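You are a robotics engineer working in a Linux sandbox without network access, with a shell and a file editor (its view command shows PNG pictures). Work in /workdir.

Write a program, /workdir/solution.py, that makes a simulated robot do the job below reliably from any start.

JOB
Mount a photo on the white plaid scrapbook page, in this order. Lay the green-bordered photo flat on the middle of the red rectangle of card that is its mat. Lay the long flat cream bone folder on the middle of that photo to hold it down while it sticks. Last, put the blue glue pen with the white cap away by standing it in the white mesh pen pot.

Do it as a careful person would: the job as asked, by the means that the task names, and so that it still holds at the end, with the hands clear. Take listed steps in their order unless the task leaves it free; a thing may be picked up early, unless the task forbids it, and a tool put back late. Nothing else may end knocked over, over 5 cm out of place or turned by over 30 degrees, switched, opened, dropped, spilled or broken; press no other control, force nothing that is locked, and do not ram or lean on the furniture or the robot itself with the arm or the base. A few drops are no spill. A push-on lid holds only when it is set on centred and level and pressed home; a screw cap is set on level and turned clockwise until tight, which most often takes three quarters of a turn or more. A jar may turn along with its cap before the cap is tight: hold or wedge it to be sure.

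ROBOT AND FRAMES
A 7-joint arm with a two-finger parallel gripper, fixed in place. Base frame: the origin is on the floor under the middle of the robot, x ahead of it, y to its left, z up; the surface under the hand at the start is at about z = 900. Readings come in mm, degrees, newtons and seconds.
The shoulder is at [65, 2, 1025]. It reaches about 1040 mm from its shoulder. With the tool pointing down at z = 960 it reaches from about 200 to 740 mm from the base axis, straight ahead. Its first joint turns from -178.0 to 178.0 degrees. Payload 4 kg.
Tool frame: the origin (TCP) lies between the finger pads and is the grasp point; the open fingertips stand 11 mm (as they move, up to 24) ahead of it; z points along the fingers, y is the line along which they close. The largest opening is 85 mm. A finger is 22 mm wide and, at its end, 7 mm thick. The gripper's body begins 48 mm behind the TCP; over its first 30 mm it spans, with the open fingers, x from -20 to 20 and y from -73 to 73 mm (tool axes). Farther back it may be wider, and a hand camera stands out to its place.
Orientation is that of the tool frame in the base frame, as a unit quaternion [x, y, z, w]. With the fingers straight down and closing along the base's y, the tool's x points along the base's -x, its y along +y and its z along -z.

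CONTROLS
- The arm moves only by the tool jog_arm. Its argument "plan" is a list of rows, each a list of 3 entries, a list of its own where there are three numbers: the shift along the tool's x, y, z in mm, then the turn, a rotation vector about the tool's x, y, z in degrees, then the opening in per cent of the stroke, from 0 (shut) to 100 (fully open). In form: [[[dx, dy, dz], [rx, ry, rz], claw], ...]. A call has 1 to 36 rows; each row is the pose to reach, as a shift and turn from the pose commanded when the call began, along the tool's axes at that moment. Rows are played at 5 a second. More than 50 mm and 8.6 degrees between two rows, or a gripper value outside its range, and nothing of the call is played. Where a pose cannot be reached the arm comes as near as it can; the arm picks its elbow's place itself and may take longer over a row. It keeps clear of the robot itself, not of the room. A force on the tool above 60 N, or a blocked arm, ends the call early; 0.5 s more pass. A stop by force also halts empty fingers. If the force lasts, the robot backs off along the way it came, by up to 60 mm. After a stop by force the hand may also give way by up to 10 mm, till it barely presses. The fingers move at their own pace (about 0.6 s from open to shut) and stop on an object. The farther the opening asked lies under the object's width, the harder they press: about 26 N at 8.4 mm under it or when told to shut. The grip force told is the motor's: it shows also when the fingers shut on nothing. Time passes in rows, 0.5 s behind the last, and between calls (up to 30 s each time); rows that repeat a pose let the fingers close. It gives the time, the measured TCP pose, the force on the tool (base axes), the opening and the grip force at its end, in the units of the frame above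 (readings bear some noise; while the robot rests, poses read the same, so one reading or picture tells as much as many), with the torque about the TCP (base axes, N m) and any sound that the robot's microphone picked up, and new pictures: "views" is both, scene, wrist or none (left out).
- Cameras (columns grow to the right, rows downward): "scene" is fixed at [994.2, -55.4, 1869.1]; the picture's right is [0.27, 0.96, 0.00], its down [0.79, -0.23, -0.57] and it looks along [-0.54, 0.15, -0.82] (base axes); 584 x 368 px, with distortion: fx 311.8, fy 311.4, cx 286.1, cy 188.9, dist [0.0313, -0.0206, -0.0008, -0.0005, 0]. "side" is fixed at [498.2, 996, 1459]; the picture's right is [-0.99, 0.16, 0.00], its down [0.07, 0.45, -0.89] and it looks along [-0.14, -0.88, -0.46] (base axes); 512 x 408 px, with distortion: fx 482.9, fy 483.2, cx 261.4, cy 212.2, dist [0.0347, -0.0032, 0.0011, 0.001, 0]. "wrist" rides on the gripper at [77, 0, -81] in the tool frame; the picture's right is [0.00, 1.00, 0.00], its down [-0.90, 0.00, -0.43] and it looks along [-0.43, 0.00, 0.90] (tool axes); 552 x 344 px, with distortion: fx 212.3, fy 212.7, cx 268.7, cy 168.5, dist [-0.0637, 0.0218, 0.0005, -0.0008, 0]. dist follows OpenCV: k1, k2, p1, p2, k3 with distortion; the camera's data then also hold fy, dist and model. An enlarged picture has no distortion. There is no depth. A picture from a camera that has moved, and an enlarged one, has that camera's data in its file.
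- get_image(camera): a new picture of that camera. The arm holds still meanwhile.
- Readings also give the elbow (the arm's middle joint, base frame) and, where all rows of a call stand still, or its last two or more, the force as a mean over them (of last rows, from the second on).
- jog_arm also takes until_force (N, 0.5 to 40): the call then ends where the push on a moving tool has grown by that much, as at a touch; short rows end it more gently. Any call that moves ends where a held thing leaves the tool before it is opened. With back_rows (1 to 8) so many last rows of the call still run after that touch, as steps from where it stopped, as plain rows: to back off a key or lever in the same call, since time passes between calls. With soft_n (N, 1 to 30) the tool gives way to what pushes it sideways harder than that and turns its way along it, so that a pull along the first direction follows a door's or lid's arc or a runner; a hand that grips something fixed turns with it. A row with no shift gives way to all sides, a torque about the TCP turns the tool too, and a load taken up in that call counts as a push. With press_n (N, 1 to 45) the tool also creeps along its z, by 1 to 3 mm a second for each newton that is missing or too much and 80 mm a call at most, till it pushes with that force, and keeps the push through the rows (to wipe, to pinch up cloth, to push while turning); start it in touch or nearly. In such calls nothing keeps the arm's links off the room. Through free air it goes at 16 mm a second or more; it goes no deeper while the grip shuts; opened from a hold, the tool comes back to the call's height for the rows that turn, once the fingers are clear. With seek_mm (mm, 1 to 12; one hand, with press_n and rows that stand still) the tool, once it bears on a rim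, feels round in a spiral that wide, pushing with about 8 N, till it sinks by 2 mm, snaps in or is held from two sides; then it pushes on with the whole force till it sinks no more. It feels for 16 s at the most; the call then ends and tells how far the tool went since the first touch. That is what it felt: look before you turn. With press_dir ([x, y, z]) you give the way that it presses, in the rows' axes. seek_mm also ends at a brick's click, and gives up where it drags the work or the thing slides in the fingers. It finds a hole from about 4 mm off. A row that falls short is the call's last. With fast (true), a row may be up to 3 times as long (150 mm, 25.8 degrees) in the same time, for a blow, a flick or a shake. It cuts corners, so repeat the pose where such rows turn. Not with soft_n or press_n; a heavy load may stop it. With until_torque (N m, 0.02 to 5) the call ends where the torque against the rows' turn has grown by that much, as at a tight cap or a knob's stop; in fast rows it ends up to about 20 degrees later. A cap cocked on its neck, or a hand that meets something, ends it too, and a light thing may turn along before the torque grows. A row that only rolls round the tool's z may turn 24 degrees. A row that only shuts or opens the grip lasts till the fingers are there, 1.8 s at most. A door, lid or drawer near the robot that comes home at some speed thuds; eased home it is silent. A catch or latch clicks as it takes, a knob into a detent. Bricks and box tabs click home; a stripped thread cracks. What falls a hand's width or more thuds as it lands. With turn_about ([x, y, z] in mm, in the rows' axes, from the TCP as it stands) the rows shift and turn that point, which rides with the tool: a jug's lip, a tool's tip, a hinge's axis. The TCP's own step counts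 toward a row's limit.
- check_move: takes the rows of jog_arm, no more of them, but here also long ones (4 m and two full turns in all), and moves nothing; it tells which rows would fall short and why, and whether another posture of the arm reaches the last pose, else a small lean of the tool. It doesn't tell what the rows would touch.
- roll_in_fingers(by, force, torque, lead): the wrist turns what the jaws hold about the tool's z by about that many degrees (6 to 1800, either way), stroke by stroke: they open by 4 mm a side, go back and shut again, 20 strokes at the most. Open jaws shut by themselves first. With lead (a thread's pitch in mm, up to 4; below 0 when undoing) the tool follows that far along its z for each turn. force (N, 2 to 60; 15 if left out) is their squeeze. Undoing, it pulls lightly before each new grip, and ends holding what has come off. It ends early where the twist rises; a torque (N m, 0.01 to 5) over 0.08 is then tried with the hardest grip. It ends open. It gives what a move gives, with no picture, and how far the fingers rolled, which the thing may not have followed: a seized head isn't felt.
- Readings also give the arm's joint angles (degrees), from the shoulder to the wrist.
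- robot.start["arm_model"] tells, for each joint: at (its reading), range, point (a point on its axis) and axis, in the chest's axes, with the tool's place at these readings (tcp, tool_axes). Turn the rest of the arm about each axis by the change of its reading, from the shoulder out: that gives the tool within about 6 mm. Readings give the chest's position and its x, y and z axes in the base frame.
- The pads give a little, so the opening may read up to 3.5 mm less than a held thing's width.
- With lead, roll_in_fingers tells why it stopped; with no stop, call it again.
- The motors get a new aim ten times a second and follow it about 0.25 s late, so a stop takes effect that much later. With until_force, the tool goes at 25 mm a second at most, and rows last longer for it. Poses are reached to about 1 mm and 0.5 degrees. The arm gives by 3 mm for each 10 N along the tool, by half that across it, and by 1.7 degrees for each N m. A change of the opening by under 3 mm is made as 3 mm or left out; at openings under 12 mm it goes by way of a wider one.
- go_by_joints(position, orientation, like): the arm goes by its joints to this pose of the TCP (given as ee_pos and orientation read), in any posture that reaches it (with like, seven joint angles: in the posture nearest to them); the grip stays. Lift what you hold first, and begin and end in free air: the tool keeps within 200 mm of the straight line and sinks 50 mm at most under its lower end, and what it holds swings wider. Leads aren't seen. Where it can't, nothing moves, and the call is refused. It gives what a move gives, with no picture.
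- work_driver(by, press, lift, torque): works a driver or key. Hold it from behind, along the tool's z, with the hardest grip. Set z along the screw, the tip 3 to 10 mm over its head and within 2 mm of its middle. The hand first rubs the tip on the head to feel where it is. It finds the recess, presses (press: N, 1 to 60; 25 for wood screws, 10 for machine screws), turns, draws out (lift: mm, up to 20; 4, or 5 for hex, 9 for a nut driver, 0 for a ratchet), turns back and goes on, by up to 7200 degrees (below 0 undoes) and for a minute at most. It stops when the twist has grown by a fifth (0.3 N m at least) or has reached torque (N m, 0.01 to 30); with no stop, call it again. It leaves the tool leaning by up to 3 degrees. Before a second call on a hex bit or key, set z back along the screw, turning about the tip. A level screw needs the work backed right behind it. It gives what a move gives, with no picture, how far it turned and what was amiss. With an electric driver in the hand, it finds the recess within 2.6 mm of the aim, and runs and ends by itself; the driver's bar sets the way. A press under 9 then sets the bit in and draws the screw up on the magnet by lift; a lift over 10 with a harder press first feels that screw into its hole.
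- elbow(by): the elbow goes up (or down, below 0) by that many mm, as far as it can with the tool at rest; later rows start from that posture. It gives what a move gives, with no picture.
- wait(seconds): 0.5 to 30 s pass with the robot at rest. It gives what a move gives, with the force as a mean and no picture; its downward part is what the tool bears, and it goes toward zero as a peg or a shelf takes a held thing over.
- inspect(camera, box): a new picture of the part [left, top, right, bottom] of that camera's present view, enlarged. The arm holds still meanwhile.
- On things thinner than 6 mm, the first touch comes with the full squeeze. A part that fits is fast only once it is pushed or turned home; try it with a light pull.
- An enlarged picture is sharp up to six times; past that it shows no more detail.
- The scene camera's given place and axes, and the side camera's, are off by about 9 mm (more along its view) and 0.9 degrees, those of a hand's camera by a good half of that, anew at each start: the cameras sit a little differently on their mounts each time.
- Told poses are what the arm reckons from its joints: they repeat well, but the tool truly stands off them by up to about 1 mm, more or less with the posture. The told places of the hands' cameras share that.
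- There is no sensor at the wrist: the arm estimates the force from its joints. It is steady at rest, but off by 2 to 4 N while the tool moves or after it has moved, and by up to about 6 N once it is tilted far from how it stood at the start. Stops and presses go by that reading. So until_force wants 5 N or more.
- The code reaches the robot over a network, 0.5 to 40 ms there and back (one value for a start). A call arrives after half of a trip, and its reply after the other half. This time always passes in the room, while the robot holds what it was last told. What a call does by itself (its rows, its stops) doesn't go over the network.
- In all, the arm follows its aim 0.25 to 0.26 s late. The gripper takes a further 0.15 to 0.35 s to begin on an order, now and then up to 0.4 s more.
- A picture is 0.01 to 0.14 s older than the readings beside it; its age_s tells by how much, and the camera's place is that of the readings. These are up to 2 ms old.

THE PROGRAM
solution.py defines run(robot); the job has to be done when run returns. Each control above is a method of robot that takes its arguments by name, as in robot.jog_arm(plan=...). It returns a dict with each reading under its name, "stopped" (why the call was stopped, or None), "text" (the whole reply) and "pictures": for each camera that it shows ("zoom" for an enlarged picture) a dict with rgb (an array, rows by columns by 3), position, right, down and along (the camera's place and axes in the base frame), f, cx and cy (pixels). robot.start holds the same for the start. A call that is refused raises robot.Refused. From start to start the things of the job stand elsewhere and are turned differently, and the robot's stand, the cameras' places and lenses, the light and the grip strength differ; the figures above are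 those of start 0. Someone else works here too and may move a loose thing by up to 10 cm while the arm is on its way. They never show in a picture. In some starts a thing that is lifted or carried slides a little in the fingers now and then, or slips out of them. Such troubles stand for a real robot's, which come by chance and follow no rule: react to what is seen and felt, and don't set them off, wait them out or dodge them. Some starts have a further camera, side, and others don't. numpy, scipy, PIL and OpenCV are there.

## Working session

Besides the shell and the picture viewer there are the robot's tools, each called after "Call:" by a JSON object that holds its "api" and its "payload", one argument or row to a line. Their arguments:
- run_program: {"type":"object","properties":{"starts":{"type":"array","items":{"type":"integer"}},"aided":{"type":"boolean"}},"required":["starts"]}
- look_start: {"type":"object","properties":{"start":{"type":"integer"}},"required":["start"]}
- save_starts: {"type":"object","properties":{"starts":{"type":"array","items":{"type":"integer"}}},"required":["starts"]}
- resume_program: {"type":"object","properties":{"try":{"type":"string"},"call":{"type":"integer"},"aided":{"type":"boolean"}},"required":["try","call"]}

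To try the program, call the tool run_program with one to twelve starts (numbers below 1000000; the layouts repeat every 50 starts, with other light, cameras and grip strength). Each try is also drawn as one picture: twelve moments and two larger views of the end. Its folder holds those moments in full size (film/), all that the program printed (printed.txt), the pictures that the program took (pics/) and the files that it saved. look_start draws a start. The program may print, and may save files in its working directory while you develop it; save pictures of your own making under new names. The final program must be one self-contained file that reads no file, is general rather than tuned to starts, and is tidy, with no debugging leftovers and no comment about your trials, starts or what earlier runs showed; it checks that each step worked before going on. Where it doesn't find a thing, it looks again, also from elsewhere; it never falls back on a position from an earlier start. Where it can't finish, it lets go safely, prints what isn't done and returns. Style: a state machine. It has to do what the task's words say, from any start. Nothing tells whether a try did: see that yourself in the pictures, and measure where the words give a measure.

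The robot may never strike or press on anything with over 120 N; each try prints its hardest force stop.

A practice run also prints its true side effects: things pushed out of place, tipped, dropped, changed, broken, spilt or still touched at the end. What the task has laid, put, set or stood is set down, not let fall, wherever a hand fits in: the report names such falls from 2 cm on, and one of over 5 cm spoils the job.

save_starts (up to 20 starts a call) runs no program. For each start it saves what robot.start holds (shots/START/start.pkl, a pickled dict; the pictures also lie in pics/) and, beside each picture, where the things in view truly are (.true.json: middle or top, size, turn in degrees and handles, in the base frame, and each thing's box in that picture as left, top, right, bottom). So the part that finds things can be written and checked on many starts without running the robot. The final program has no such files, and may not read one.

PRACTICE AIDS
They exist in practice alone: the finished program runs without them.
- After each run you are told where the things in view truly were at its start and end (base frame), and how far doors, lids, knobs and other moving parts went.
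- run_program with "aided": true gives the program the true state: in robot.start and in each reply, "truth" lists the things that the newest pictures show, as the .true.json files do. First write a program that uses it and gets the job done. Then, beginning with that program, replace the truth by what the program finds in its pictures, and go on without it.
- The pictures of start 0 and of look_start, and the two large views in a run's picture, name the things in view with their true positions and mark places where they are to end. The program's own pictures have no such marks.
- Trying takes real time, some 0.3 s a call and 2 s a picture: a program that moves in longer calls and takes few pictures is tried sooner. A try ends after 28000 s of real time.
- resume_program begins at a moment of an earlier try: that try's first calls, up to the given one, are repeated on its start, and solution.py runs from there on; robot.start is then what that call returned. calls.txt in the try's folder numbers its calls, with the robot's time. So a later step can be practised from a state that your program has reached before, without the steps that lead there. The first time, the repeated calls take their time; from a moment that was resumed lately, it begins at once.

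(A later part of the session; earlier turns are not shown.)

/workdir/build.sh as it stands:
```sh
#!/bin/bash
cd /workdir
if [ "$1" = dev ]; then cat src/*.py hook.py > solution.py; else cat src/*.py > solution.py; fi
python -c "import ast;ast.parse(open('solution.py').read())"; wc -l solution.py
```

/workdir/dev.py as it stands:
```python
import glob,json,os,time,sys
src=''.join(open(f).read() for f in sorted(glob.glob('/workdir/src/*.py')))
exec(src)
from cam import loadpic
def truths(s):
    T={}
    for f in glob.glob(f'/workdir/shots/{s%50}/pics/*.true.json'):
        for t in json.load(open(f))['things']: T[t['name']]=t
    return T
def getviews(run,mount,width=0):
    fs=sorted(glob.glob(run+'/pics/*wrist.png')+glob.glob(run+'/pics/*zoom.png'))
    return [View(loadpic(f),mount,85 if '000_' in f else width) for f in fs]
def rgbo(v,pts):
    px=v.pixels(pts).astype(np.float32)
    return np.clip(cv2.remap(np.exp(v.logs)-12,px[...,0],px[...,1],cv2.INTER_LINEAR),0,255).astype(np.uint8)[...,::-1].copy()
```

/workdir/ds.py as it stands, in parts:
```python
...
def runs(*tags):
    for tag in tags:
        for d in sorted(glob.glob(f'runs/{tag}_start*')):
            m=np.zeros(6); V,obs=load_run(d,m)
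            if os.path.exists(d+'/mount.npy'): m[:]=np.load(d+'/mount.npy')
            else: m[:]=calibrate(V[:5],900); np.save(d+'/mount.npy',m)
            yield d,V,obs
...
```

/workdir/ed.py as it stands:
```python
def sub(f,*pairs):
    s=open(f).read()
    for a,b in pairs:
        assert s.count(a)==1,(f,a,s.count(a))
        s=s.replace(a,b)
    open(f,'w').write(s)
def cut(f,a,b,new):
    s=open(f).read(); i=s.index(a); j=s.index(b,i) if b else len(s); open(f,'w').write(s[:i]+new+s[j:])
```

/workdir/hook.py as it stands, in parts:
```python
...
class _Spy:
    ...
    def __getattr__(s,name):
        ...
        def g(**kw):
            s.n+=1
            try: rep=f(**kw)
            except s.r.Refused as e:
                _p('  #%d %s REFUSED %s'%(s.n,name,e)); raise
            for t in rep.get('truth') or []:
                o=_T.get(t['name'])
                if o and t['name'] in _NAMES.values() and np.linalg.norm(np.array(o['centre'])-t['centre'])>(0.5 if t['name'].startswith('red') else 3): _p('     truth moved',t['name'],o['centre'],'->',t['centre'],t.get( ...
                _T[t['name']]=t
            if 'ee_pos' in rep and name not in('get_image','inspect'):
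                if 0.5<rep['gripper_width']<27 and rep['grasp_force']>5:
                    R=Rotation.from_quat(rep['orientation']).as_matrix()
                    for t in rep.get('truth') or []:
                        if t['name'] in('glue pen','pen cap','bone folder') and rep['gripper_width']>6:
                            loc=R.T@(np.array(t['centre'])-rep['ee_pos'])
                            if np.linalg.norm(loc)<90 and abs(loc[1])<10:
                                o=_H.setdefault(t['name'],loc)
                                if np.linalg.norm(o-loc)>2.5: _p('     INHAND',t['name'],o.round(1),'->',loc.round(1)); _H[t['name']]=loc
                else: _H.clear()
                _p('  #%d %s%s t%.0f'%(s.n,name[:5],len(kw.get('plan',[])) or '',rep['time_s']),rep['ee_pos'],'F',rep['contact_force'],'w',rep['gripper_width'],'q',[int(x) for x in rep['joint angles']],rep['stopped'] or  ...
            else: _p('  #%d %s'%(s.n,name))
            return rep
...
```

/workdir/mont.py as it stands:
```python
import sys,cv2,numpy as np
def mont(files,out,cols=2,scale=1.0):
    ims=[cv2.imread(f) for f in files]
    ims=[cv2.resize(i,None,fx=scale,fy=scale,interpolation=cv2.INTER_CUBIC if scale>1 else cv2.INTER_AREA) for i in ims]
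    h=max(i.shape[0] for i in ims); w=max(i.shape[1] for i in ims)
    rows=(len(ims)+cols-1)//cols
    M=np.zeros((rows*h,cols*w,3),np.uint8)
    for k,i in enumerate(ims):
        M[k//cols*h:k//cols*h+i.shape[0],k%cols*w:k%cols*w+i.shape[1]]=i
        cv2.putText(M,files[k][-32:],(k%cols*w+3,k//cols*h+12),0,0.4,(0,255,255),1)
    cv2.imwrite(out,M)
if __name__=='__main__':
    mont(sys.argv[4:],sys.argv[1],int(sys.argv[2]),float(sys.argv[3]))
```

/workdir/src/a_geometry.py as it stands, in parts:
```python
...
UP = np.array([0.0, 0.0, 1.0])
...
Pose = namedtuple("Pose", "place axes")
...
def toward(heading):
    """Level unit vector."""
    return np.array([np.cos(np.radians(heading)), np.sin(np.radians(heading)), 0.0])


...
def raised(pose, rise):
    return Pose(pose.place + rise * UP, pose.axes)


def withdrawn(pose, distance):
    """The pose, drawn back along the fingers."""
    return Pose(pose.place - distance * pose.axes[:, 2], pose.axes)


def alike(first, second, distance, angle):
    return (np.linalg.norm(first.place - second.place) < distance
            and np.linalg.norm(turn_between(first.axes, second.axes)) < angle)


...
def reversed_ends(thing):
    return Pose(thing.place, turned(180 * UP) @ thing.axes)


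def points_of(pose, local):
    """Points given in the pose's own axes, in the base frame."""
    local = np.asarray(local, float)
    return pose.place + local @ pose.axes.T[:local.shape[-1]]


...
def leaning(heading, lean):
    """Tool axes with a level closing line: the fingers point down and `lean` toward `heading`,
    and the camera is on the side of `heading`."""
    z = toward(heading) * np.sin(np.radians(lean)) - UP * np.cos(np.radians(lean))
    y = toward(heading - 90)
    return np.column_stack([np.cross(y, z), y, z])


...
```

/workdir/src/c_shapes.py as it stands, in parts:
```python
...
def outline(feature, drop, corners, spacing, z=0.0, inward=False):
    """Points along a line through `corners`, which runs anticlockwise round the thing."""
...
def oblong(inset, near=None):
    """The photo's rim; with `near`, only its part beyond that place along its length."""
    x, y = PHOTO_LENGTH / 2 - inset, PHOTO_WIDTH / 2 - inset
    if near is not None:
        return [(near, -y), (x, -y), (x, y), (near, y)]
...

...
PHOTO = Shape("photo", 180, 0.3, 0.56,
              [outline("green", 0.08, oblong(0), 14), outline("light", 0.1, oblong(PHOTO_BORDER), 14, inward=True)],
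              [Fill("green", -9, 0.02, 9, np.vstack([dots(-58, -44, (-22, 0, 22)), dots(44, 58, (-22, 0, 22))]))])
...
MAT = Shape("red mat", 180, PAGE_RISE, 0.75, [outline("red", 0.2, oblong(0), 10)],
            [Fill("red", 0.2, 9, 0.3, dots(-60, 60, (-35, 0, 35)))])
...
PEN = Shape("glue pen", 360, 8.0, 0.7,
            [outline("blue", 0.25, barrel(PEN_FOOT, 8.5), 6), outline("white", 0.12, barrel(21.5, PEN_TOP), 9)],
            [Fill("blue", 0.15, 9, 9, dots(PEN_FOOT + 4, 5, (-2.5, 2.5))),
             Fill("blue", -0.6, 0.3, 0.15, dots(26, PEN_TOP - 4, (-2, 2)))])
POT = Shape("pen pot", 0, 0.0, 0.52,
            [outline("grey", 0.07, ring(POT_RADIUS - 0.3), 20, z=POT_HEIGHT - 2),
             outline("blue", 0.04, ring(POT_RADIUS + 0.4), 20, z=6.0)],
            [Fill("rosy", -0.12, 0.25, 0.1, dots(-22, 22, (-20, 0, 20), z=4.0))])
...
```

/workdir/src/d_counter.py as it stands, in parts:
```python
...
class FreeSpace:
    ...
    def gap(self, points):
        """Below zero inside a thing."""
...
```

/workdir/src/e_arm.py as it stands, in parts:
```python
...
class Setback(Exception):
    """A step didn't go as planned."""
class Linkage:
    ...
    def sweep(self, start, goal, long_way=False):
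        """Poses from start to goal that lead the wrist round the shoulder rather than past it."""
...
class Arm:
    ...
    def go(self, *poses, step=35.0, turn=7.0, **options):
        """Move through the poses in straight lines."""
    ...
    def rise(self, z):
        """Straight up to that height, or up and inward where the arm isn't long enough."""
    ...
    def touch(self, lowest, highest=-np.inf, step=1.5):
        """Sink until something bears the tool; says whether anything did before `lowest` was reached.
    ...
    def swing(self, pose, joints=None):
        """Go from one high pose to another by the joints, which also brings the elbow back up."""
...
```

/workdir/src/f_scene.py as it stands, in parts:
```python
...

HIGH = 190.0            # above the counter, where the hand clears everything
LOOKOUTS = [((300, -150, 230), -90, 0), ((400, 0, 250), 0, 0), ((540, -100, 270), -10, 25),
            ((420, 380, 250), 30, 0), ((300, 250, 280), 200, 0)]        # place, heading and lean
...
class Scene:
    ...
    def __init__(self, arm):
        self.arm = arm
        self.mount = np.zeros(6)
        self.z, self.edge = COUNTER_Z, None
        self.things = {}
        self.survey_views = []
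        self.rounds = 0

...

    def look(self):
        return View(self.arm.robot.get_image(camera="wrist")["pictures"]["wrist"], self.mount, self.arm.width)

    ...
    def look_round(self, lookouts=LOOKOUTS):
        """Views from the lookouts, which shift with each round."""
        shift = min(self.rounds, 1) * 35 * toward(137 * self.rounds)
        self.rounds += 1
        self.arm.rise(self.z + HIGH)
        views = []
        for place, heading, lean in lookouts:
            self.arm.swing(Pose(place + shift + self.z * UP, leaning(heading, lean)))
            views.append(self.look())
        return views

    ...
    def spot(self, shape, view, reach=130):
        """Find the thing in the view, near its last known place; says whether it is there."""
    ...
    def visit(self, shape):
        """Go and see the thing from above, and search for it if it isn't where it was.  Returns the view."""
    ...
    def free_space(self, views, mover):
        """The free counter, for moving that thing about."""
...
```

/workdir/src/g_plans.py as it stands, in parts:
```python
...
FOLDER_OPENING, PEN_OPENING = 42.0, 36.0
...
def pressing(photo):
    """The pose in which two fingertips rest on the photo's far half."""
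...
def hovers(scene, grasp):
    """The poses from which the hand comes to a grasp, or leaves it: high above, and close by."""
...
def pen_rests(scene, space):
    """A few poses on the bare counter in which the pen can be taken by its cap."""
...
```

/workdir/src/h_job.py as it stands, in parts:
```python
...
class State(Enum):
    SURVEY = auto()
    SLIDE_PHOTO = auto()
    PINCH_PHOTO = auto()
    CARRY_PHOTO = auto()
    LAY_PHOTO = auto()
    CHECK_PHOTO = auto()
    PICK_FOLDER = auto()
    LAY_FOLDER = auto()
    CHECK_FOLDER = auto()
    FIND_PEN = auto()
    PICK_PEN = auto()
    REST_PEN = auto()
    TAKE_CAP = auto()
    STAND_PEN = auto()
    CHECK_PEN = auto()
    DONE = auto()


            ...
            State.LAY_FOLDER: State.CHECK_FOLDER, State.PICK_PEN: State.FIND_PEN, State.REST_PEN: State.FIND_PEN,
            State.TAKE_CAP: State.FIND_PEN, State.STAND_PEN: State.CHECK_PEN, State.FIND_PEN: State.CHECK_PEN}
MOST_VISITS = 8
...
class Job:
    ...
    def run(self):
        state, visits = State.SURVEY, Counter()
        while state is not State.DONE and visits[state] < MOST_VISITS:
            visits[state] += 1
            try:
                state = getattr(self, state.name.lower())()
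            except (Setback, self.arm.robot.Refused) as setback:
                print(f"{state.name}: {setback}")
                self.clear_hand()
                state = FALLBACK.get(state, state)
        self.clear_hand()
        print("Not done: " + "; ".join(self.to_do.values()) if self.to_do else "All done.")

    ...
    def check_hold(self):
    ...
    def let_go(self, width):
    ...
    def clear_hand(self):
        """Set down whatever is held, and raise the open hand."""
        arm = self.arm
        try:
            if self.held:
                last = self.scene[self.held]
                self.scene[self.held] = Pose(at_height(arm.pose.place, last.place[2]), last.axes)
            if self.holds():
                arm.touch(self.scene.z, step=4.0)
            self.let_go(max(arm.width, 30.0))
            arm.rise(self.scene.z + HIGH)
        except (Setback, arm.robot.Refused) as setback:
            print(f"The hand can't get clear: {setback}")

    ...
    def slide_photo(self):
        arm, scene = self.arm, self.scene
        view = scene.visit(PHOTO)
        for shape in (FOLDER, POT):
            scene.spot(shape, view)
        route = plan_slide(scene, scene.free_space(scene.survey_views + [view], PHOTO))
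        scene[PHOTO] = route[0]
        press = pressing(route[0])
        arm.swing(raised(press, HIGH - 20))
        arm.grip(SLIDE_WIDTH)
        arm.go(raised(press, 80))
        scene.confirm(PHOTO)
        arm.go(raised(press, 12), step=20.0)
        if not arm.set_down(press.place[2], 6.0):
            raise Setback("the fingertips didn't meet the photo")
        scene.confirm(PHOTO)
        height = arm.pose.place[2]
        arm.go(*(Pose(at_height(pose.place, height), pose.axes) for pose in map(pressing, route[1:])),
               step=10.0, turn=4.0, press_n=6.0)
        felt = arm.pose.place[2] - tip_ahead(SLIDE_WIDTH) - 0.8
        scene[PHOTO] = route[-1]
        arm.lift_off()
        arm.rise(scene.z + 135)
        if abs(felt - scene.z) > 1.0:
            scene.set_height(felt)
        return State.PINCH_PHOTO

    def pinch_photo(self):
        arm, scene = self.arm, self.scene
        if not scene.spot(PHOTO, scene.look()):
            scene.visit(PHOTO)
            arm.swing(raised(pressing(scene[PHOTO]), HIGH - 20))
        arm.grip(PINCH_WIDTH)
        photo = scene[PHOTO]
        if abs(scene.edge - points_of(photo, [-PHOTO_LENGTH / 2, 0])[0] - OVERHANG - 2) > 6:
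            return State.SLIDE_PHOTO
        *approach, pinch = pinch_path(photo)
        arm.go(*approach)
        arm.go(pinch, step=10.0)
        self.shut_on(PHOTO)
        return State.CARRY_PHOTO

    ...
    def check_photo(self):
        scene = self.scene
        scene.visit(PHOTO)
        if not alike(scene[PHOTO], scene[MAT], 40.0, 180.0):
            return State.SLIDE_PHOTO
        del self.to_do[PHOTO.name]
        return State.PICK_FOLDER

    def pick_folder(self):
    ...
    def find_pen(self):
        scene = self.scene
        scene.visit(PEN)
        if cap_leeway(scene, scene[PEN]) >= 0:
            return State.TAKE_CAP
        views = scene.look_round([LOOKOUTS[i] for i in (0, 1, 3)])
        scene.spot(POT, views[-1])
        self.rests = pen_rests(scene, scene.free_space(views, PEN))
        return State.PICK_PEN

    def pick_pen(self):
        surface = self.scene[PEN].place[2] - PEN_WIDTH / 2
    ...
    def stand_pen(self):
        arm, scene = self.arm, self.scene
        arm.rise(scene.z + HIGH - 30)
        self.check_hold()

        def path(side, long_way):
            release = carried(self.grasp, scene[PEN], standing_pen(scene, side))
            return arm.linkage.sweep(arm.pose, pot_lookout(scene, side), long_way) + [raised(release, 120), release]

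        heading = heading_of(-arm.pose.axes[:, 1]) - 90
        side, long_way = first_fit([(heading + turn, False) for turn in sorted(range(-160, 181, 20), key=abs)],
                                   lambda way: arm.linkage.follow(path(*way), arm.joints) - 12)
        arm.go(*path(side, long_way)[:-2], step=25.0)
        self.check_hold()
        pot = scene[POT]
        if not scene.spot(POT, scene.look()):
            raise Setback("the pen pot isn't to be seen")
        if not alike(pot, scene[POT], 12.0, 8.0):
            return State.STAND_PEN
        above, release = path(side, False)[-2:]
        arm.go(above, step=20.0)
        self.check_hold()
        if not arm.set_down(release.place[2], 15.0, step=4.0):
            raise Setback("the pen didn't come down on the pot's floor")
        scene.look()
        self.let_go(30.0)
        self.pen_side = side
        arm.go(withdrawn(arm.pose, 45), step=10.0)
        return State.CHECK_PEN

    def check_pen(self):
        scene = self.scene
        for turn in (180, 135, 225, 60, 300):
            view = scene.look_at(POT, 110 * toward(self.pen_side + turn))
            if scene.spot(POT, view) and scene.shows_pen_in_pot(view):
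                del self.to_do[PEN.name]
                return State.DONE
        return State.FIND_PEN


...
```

```bash
cd /workdir && for s in 27 29; do cut -c1-150 runs/014_start$s/log.txt | tail -12 | grep -v get_image; done; echo; cut -c1-150 runs/014_start26/log.txt | awk '/SLIDE_PHOTO/{f=1} /CARRY/{f=0} f' | grep -v get_image; grep mount runs/014_start*/log.txt | cut -c1-120
```

```text
  #112 jog_a34 t223 [256.1, 332.3, 1026.4] F [0.1, 0.7, -1.7] w 14.1 q [15, 10, -5, 124, -60, 63, -52] stopped in row 34: the force on the tool change
     truth moved glue pen [246.0, 357.0, 965.0] -> [246.0, 352.0, 965.0] 21.0 11
  #114 jog_a2 t224 [256.1, 332.2, 1026.4] F [0.3, 0.9, -2.1] w 30.0 q [15, 10, -5, 124, -60, 63, -52]  
  #115 jog_a5 t226 [269.3, 298.7, 1054.0] F [-1.6, 1.7, -2.0] w 30.0 q [11, 7, -2, 120, -54, 71, -55]  
CHECK_PEN
  #116 jog_a4 t227 [268.3, 298.9, 1090.1] F [-0.1, 0.7, -2.5] w 30.0 q [11, 4, -2, 116, -53, 76, -61]  
  #117 jog_a2 t229 [268.1, 298.9, 1090.2] F [-0.3, 1.2, -2.1] w 85.2 q [11, 4, -2, 116, -53, 76, -60]  
     truth moved glue pen [246.0, 352.0, 965.0] -> [253.0, 383.0, 963.0] -1.0 22
  #118 go_by t233 [186.8, 428.8, 1090.1] F [0.9, 0.1, 0.1] w 85.2 q [67, 1, -6, 101, 0, 51, 0]  
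     find pen pot 1 [241.8, 372.0, 900.0] -0.0 s0.78 err 1.8 -2.0 -0.0
  #112 jog_a34 t239 [356.2, 251.3, 1028.5] F [-0.7, -5.1, 3.0] w 14.1 q [6, 10, 6, 124, -62, 65, -50] stopped in row 34: the force on the tool changed
     truth moved glue pen [356.0, 278.0, 965.0] -> [356.0, 274.0, 965.0] 0.0 11
  #114 jog_a2 t240 [356.2, 251.3, 1028.5] F [-0.7, -4.9, 2.5] w 30.1 q [6, 10, 6, 124, -62, 65, -50]  
  #115 jog_a5 t242 [355.4, 215.2, 1056.1] F [0.5, -4.4, 2.0] w 30.1 q [2, 7, 9, 121, -56, 73, -53]  
CHECK_PEN
  #116 jog_a4 t243 [355.6, 215.6, 1089.7] F [0.2, -2.1, 0.9] w 30.1 q [3, 4, 9, 117, -54, 76, -59]  
  #117 jog_a2 t245 [355.6, 215.4, 1089.7] F [0.3, -2.2, 0.7] w 85.1 q [3, 4, 9, 117, -54, 76, -59]  
     truth moved glue pen [356.0, 274.0, 965.0] -> [374.0, 291.0, 964.0] -7.0 18
  #118 go_by t249 [324.5, 366.4, 1090.2] F [0.0, -1.4, 1.2] w 85.1 q [44, 2, -10, 101, 0, 51, 0]  
     find pen pot 1 [355.9, 294.4, 900.0] 0.0 s0.69 err -0.1 -1.6 0.0

SLIDE_PHOTO
  #13 go_by t45 [268.4, -17.4, 1090.4] F [2.2, 0.2, 0.3] w 85.1 q [-4, -34, 0, 124, 0, 64, 0]  
     find photo 1 [318.8, -21.5, 900.3] -86.0 s0.93 err -1.2 -1.5 0.3
     find bone folder 1 [382.4, 160.9, 900.0] 126.8 s0.98 err -1.6 -1.1 -0.2
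     find pen pot 1 [272.7, 355.2, 900.0] 0.0 s0.39 err -1.3 3.2 0.0
  #15 go_by t48 [317.2, 3.6, 1093.5] F [0.1, -2.2, 0.7] w 85.1 q [0, -7, 0, 104, 0, 82, 3]  
  #16 jog_a2 t50 [317.5, 3.8, 1093.5] F [0.9, -2.2, -0.1] w 34.4 q [0, -7, 0, 104, 0, 82, 3]  
  #17 jog_a3 t51 [316.5, 3.5, 1003.5] F [0.4, -0.4, 0.8] w 34.4 q [0, -3, -1, 118, 0, 65, 3]  
     confirm photo [319.5, -21.3, 900.3] 93.9 s0.98 err -0.5 -1.3 0.2
  #19 jog_a4 t52 [317.4, 3.2, 936.0] F [0.5, -1.2, 1.0] w 34.4 q [0, 2, -1, 127, 0, 50, 3]  
  #20 jog_a17 t55 [317.3, 2.8, 924.6] F [0.0, -1.4, 1.5] w 34.4 q [0, 3, -1, 128, 0, 47, 3] stopped in row 11: the force on the tool changed by as muc
     confirm photo [319.8, -21.4, 900.3] 94.1 s1.00 err -0.2 -1.4 0.4
     truth moved green matted photo [320.0, -20.0, 900.0] -> [201.0, -83.0, 900.0] None None
  #22 jog_a16 t59 [214.8, -73.3, 924.4] F [1.4, 1.4, 4.6] w 34.4 q [-14, -9, 9, 140, 2, 48, -37]  
  #23 jog_a6 t61 [213.9, -72.3, 982.7] F [-0.1, -1.3, -1.3] w 34.0 q [-10, -16, 10, 132, 3, 63, -40]  
  #24 jog_a4 t62 [214.0, -72.5, 1034.6] F [0.9, -0.6, -0.6] w 34.0 q [-10, -19, 9, 123, 3, 75, -41]  
PINCH_PHOTO
     find photo 1 [197.7, -84.9, 900.3] 31.3 s0.70 err -1.3 -1.9 0.0
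SLIDE_PHOTO
  #26 jog_a4 t64 [214.3, -72.8, 1090.7] F [0.6, -0.6, -1.0] w 34.0 q [-10, -20, 8, 114, 3, 86, -41]  
  #27 jog_a2 t65 [214.3, -73.0, 1089.7] F [0.6, -0.7, -0.7] w 85.1 q [-10, -20, 8, 114, 3, 86, -41]  
  #28 go_by_joints REFUSED it found no way there; nothing moved
  #29 jog_a13 t68 [182.6, -74.9, 1090.3] F [0.7, -1.5, -0.7] w 85.1 q [-1, -37, 7, 121, 10, 81, -24]  
     find photo 1 [197.7, -85.0, 900.3] 31.4 s0.75 err -1.3 -2.0 0.1
     find bone folder 1 [383.5, 160.8, 900.0] 126.3 s0.71 err -0.5 -1.2 -0.7
  #31 go_by t71 [219.5, -72.0, 1093.4] F [-1.1, -1.0, 0.2] w 85.1 q [-23, -19, 0, 112, 0, 86, -34]  
  #32 jog_a2 t73 [219.4, -72.0, 1093.4] F [-1.0, -0.9, 0.2] w 34.4 q [-23, -19, 0, 112, 0, 86, -34]  
  #33 jog_a3 t74 [218.2, -72.1, 1003.9] F [-0.2, -1.2, 0.6] w 34.4 q [-14, -16, 7, 127, 2, 68, -38]  
     confirm photo [197.4, -84.8, 900.3] 31.5 s0.71 err -1.6 -1.8 0.2
  #35 jog_a4 t76 [219.7, -72.5, 935.4] F [-0.4, -1.0, 0.4] w 34.4 q [-12, -10, 9, 138, 2, 51, -38]  
  #36 jog_a16 t78 [219.7, -72.9, 924.5] F [-0.3, -0.8, 1.4] w 34.4 q [-12, -9, 10, 140, 2, 48, -38] stopped in row 9: the force on the tool changed by
     confirm photo [197.4, -84.7, 900.3] 31.9 s0.83 err -1.6 -1.7 0.4
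     truth moved green matted photo [199.0, -83.0, 900.0] -> [193.0, -104.0, 900.0] None None
  #38 jog_a24 t84 [213.8, -93.5, 924.3] F [0.1, -1.4, 6.1] w 34.7 q [-15, -8, 14, 139, 2, 48, -32]  
  #39 jog_a6 t85 [213.0, -92.0, 982.2] F [0.6, -1.2, -0.6] w 34.4 q [-10, -15, 15, 131, 4, 63, -36]  
  #40 jog_a4 t87 [213.9, -92.6, 1034.7] F [1.0, -0.8, -0.8] w 34.4 q [-10, -18, 13, 122, 4, 74, -37]  
PINCH_PHOTO
     find photo 1 [190.1, -104.3, 900.3] 30.0 s0.69 err -1.9 -1.3 -0.4
  #42 jog_a15 t90 [79.6, -166.4, 900.8] F [0.4, 0.6, 1.1] w 34.4 q [6, -97, 109, 112, 14, 87, 14]  
  #43 jog_a6 t92 [124.4, -142.1, 900.4] F [0.2, -0.9, 0.4] w 34.4 q [7, -99, 111, 121, 16, 77, 13]  
  #44 jog_a2 t94 [124.3, -142.1, 900.4] F [0.3, -0.9, 0.4] w 1.6 q [7, -99, 111, 121, 16, 77, 13]  
runs/014_start20/log.txt:     mount [5.35, -1.74, -5.44, -0.14, -0.27, -0.2] z 900.0 edge 163
runs/014_start26/log.txt:     mount [-2.0, -3.45, -9.12, -0.17, 0.0, 0.1] z 900.0 edge 160
runs/014_start27/log.txt:     mount [5.3, 0.77, 4.82, -0.35, 0.17, -0.03] z 900.0 edge 162
runs/014_start28/log.txt:     mount [3.11, 1.63, 7.63, -0.09, 0.66, -0.37] z 900.0 edge 162
runs/014_start29/log.txt:     mount [0.55, 1.49, -2.86, 0.29, 0.63, 0.09] z 900.0 edge 161
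runs/014_start56/log.txt:     mount [2.19, -2.58, -5.35, -0.69, 0.2, -0.21] z 900.0 edge 162
runs/014_start64/log.txt:     mount [-1.49, 3.96, 5.84, 0.13, -0.19, -0.31] z 900.0 edge 212
runs/014_start75/log.txt:     mount [0.21, -0.49, 11.53, -0.07, 0.17, 0.5] z 900.0 edge 160
```

```bash
cd /workdir && cat > t11.py <<'E'
from ds import *
from mont import mont
fs=[]
for d,V,obs in runs('014'):
    if d.endswith(('20','27')): fs+=[v.file for v in V if v.state=='STAND_PEN'][-2:]
mont(fs,'v/a.png',2,1.0)
E
python t11.py; grep -h "truth moved pen pot" runs/0*/log.txt | head
```

```text
     truth moved pen pot [358.0, 324.0, 949.0] -> [439.0, 351.0, 949.0] -48.0 0
     truth moved pen pot [439.0, 351.0, 949.0] -> [444.0, 353.0, 949.0] -48.0 0
```

View /workdir/v/a.png

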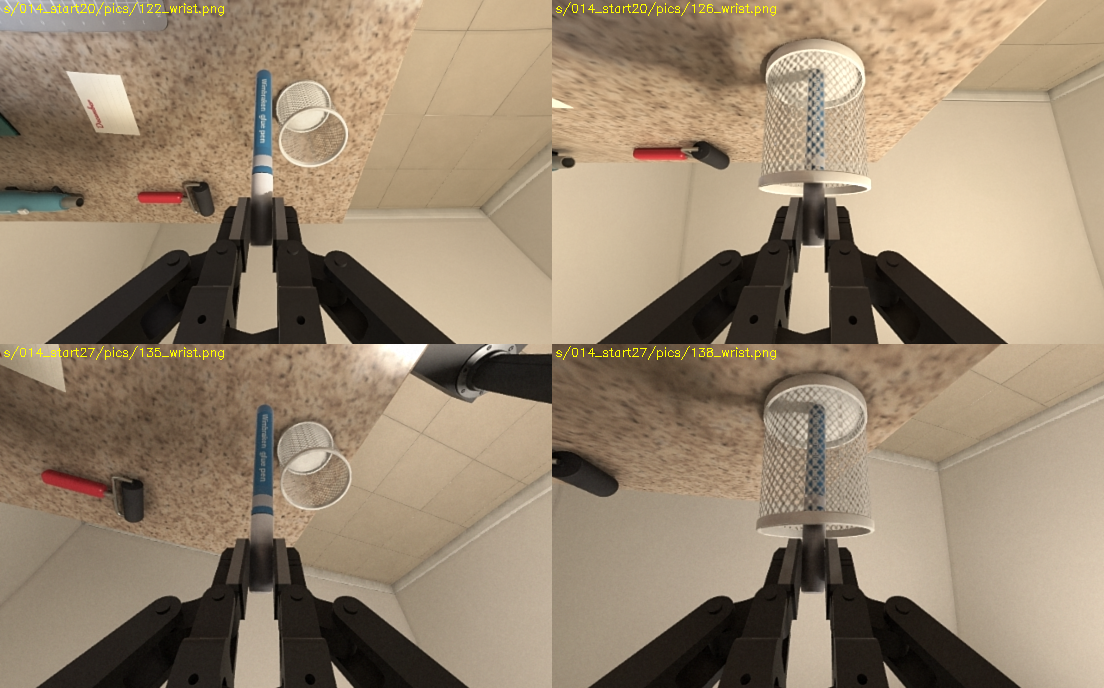

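```bash
cd /workdir && grep -n "HIGH" src/*.py | cut -c1-150 && python - <<'E'
from ed import *
import re
for f in ('src/f_scene.py','src/g_plans.py','src/h_job.py'):
    s=open(f).read()
    s=s.replace('scene.z + HIGH - 30','scene.high - 30').replace('scene.z + HIGH','scene.high').replace('self.z + HIGH','self.high')
    open(f,'w').write(s)
sub('src/f_scene.py',
('HIGH = 190.0            # above the counter, where the hand clears everything\n',
 'HEADROOM, HEADROOM_OVER_PEN = 190.0, 260.0      # for the hand to swing in, without and with the pen in the pot\n'),
('''        self.things = {}
''','''        self.headroom = HEADROOM
        self.things = {}
'''),
('''    def look(self):''','''    @property
    def high(self):
        """The height at which the hand clears everything."""
        return self.z + self.headroom

    def look(self):'''),
('''        self.arm.rise(self.high)
        views = []
        for place, heading, lean in lookouts:
            self.arm.swing(Pose(place + shift + self.z * UP, leaning(heading, lean)))
''','''        self.arm.rise(self.high)
        views = []
        for (x, y, z), heading, lean in lookouts:
            self.arm.swing(Pose(shift + [x, y, max(self.z + z, self.high)], leaning(heading, lean)))
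'''))
sub('src/h_job.py',
('arm.swing(raised(press, HIGH - 20))','arm.swing(raised(press, HEADROOM - 20))'),
('raised(pressing(scene[PHOTO]), HIGH - 20)','raised(pressing(scene[PHOTO]), HEADROOM - 20)'),
('press_n=6.0','press_n=8.0'),
('''    STAND_PEN = auto()
''','''    STAND_PEN = auto()
    PUT_PEN_BACK = auto()
'''),
('    DONE = auto()','    END = auto()'),
('state is not State.DONE','state is not State.END'),
('                return State.DONE','                return State.END'),
('''        if not alike(scene[PHOTO], scene[MAT], 40.0, 180.0):
            return State.SLIDE_PHOTO
        del self.to_do[PHOTO.name]
        return State.PICK_FOLDER
''','''        if any(alike(scene[PHOTO], mat, 15.0, 15.0) for mat in (scene[MAT], reversed_ends(scene[MAT]))):
            del self.to_do[PHOTO.name]
            return State.PICK_FOLDER
        space = scene.free_space(scene.survey_views, PHOTO)
        if np.mean(space.gap(points_of(scene[PHOTO], outline("green", 0, oblong(-25), 12).points)) > 0) > 0.5:
            return State.SLIDE_PHOTO
        print("The photo lies askew on the page; sliding it there would drag the page along.")
        return State.END
'''),
('''        scene.visit(PEN)
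        if cap''','''        scene.visit(PEN)
        scene.headroom = HEADROOM
        if cap'''),
('''        self.rests = pen_rests(scene, scene.free_space(views, PEN))
''','''        self.rests = pen_rests(scene, scene.free_space(views, PEN))
        if not self.rests:
            raise Setback("there is no room to lay the pen down for a new grip")
'''),
('''        if not scene.spot(POT, scene.look()):
            raise Setback("the pen pot isn't to be seen")
''','''        if not scene.spot(POT, scene.look()):
            return State.PUT_PEN_BACK
'''),
('''            raise Setback("the pen didn't come down on the pot's floor")
        scene.look()
        self.let_go(30.0)
        self.pen_side = side
        arm.go(withdrawn(arm.pose, 45), step=10.0)
        return State.CHECK_PEN
''','''            arm.go(above, step=20.0)
            return State.PUT_PEN_BACK
        self.let_go(30.0)
        self.pen_side = side
        arm.go(withdrawn(arm.pose, 45), step=10.0)
        return State.CHECK_PEN

    def put_pen_back(self):
        """The pot can't be seen or entered: lay the pen where it was taken from, and look for the pot."""
        arm, scene = self.arm, self.scene
        self.check_hold()
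        over = raised(self.grasp, scene.high - 30 - self.grasp.place[2])
        arm.go(*arm.linkage.sweep(arm.pose, over), raised(self.grasp, 40), step=25.0)
        arm.touch(self.grasp.place[2] - 12, self.grasp.place[2] + 3)
        self.let_go(PEN_OPENING)
        arm.go(hovers(scene, arm.pose)[1], step=25.0)
        scene.visit(POT)
        return State.FIND_PEN
'''),
('''        arm.rise(scene.high - 30)
        self.check_hold()
''','''        arm.rise(scene.high - 30)
        self.check_hold()
'''),
('''    def check_pen(self):
        scene = self.scene
''','''    def check_pen(self):
        scene = self.scene
        scene.headroom = HEADROOM_OVER_PEN
'''),
('110 * toward(self.pen_side + turn)','135 * toward(self.pen_side + turn)'),
('State.FIND_PEN: State.CHECK_PEN}','State.FIND_PEN: State.CHECK_PEN,\n            State.PUT_PEN_BACK: State.FIND_PEN}'))
sub('hook.py',('np.linalg.norm(o-loc)>2.5','np.linalg.norm(o-loc)>2.0'))
E
grep -n "HIGH" src/*.py; ./build.sh dev; python -c "import solution"; rm -f log.txt
```

```text
src/f_scene.py:5:HIGH = 190.0            # above the counter, where the hand clears everything
src/f_scene.py:45:        self.arm.rise(self.z + HIGH)
src/f_scene.py:83:        place = at_height(self[shape].place, self.z + HIGH) + offset
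src/f_scene.py:90:        self.arm.rise(self.z + HIGH)
src/g_plans.py:97:    return [Pose(at_height(close.place, scene.z + HIGH), grasp.axes), close]
src/h_job.py:89:            arm.rise(self.scene.z + HIGH)
src/h_job.py:97:        arm.rise(scene.z + HIGH)
src/h_job.py:128:        arm.rise(scene.z + HIGH)
src/h_job.py:146:        arm.swing(raised(press, HIGH - 20))
src/h_job.py:169:            arm.swing(raised(pressing(scene[PHOTO]), HIGH - 20))
src/h_job.py:267:        arm.rise(scene.z + HIGH - 30)
1391 solution.py
```

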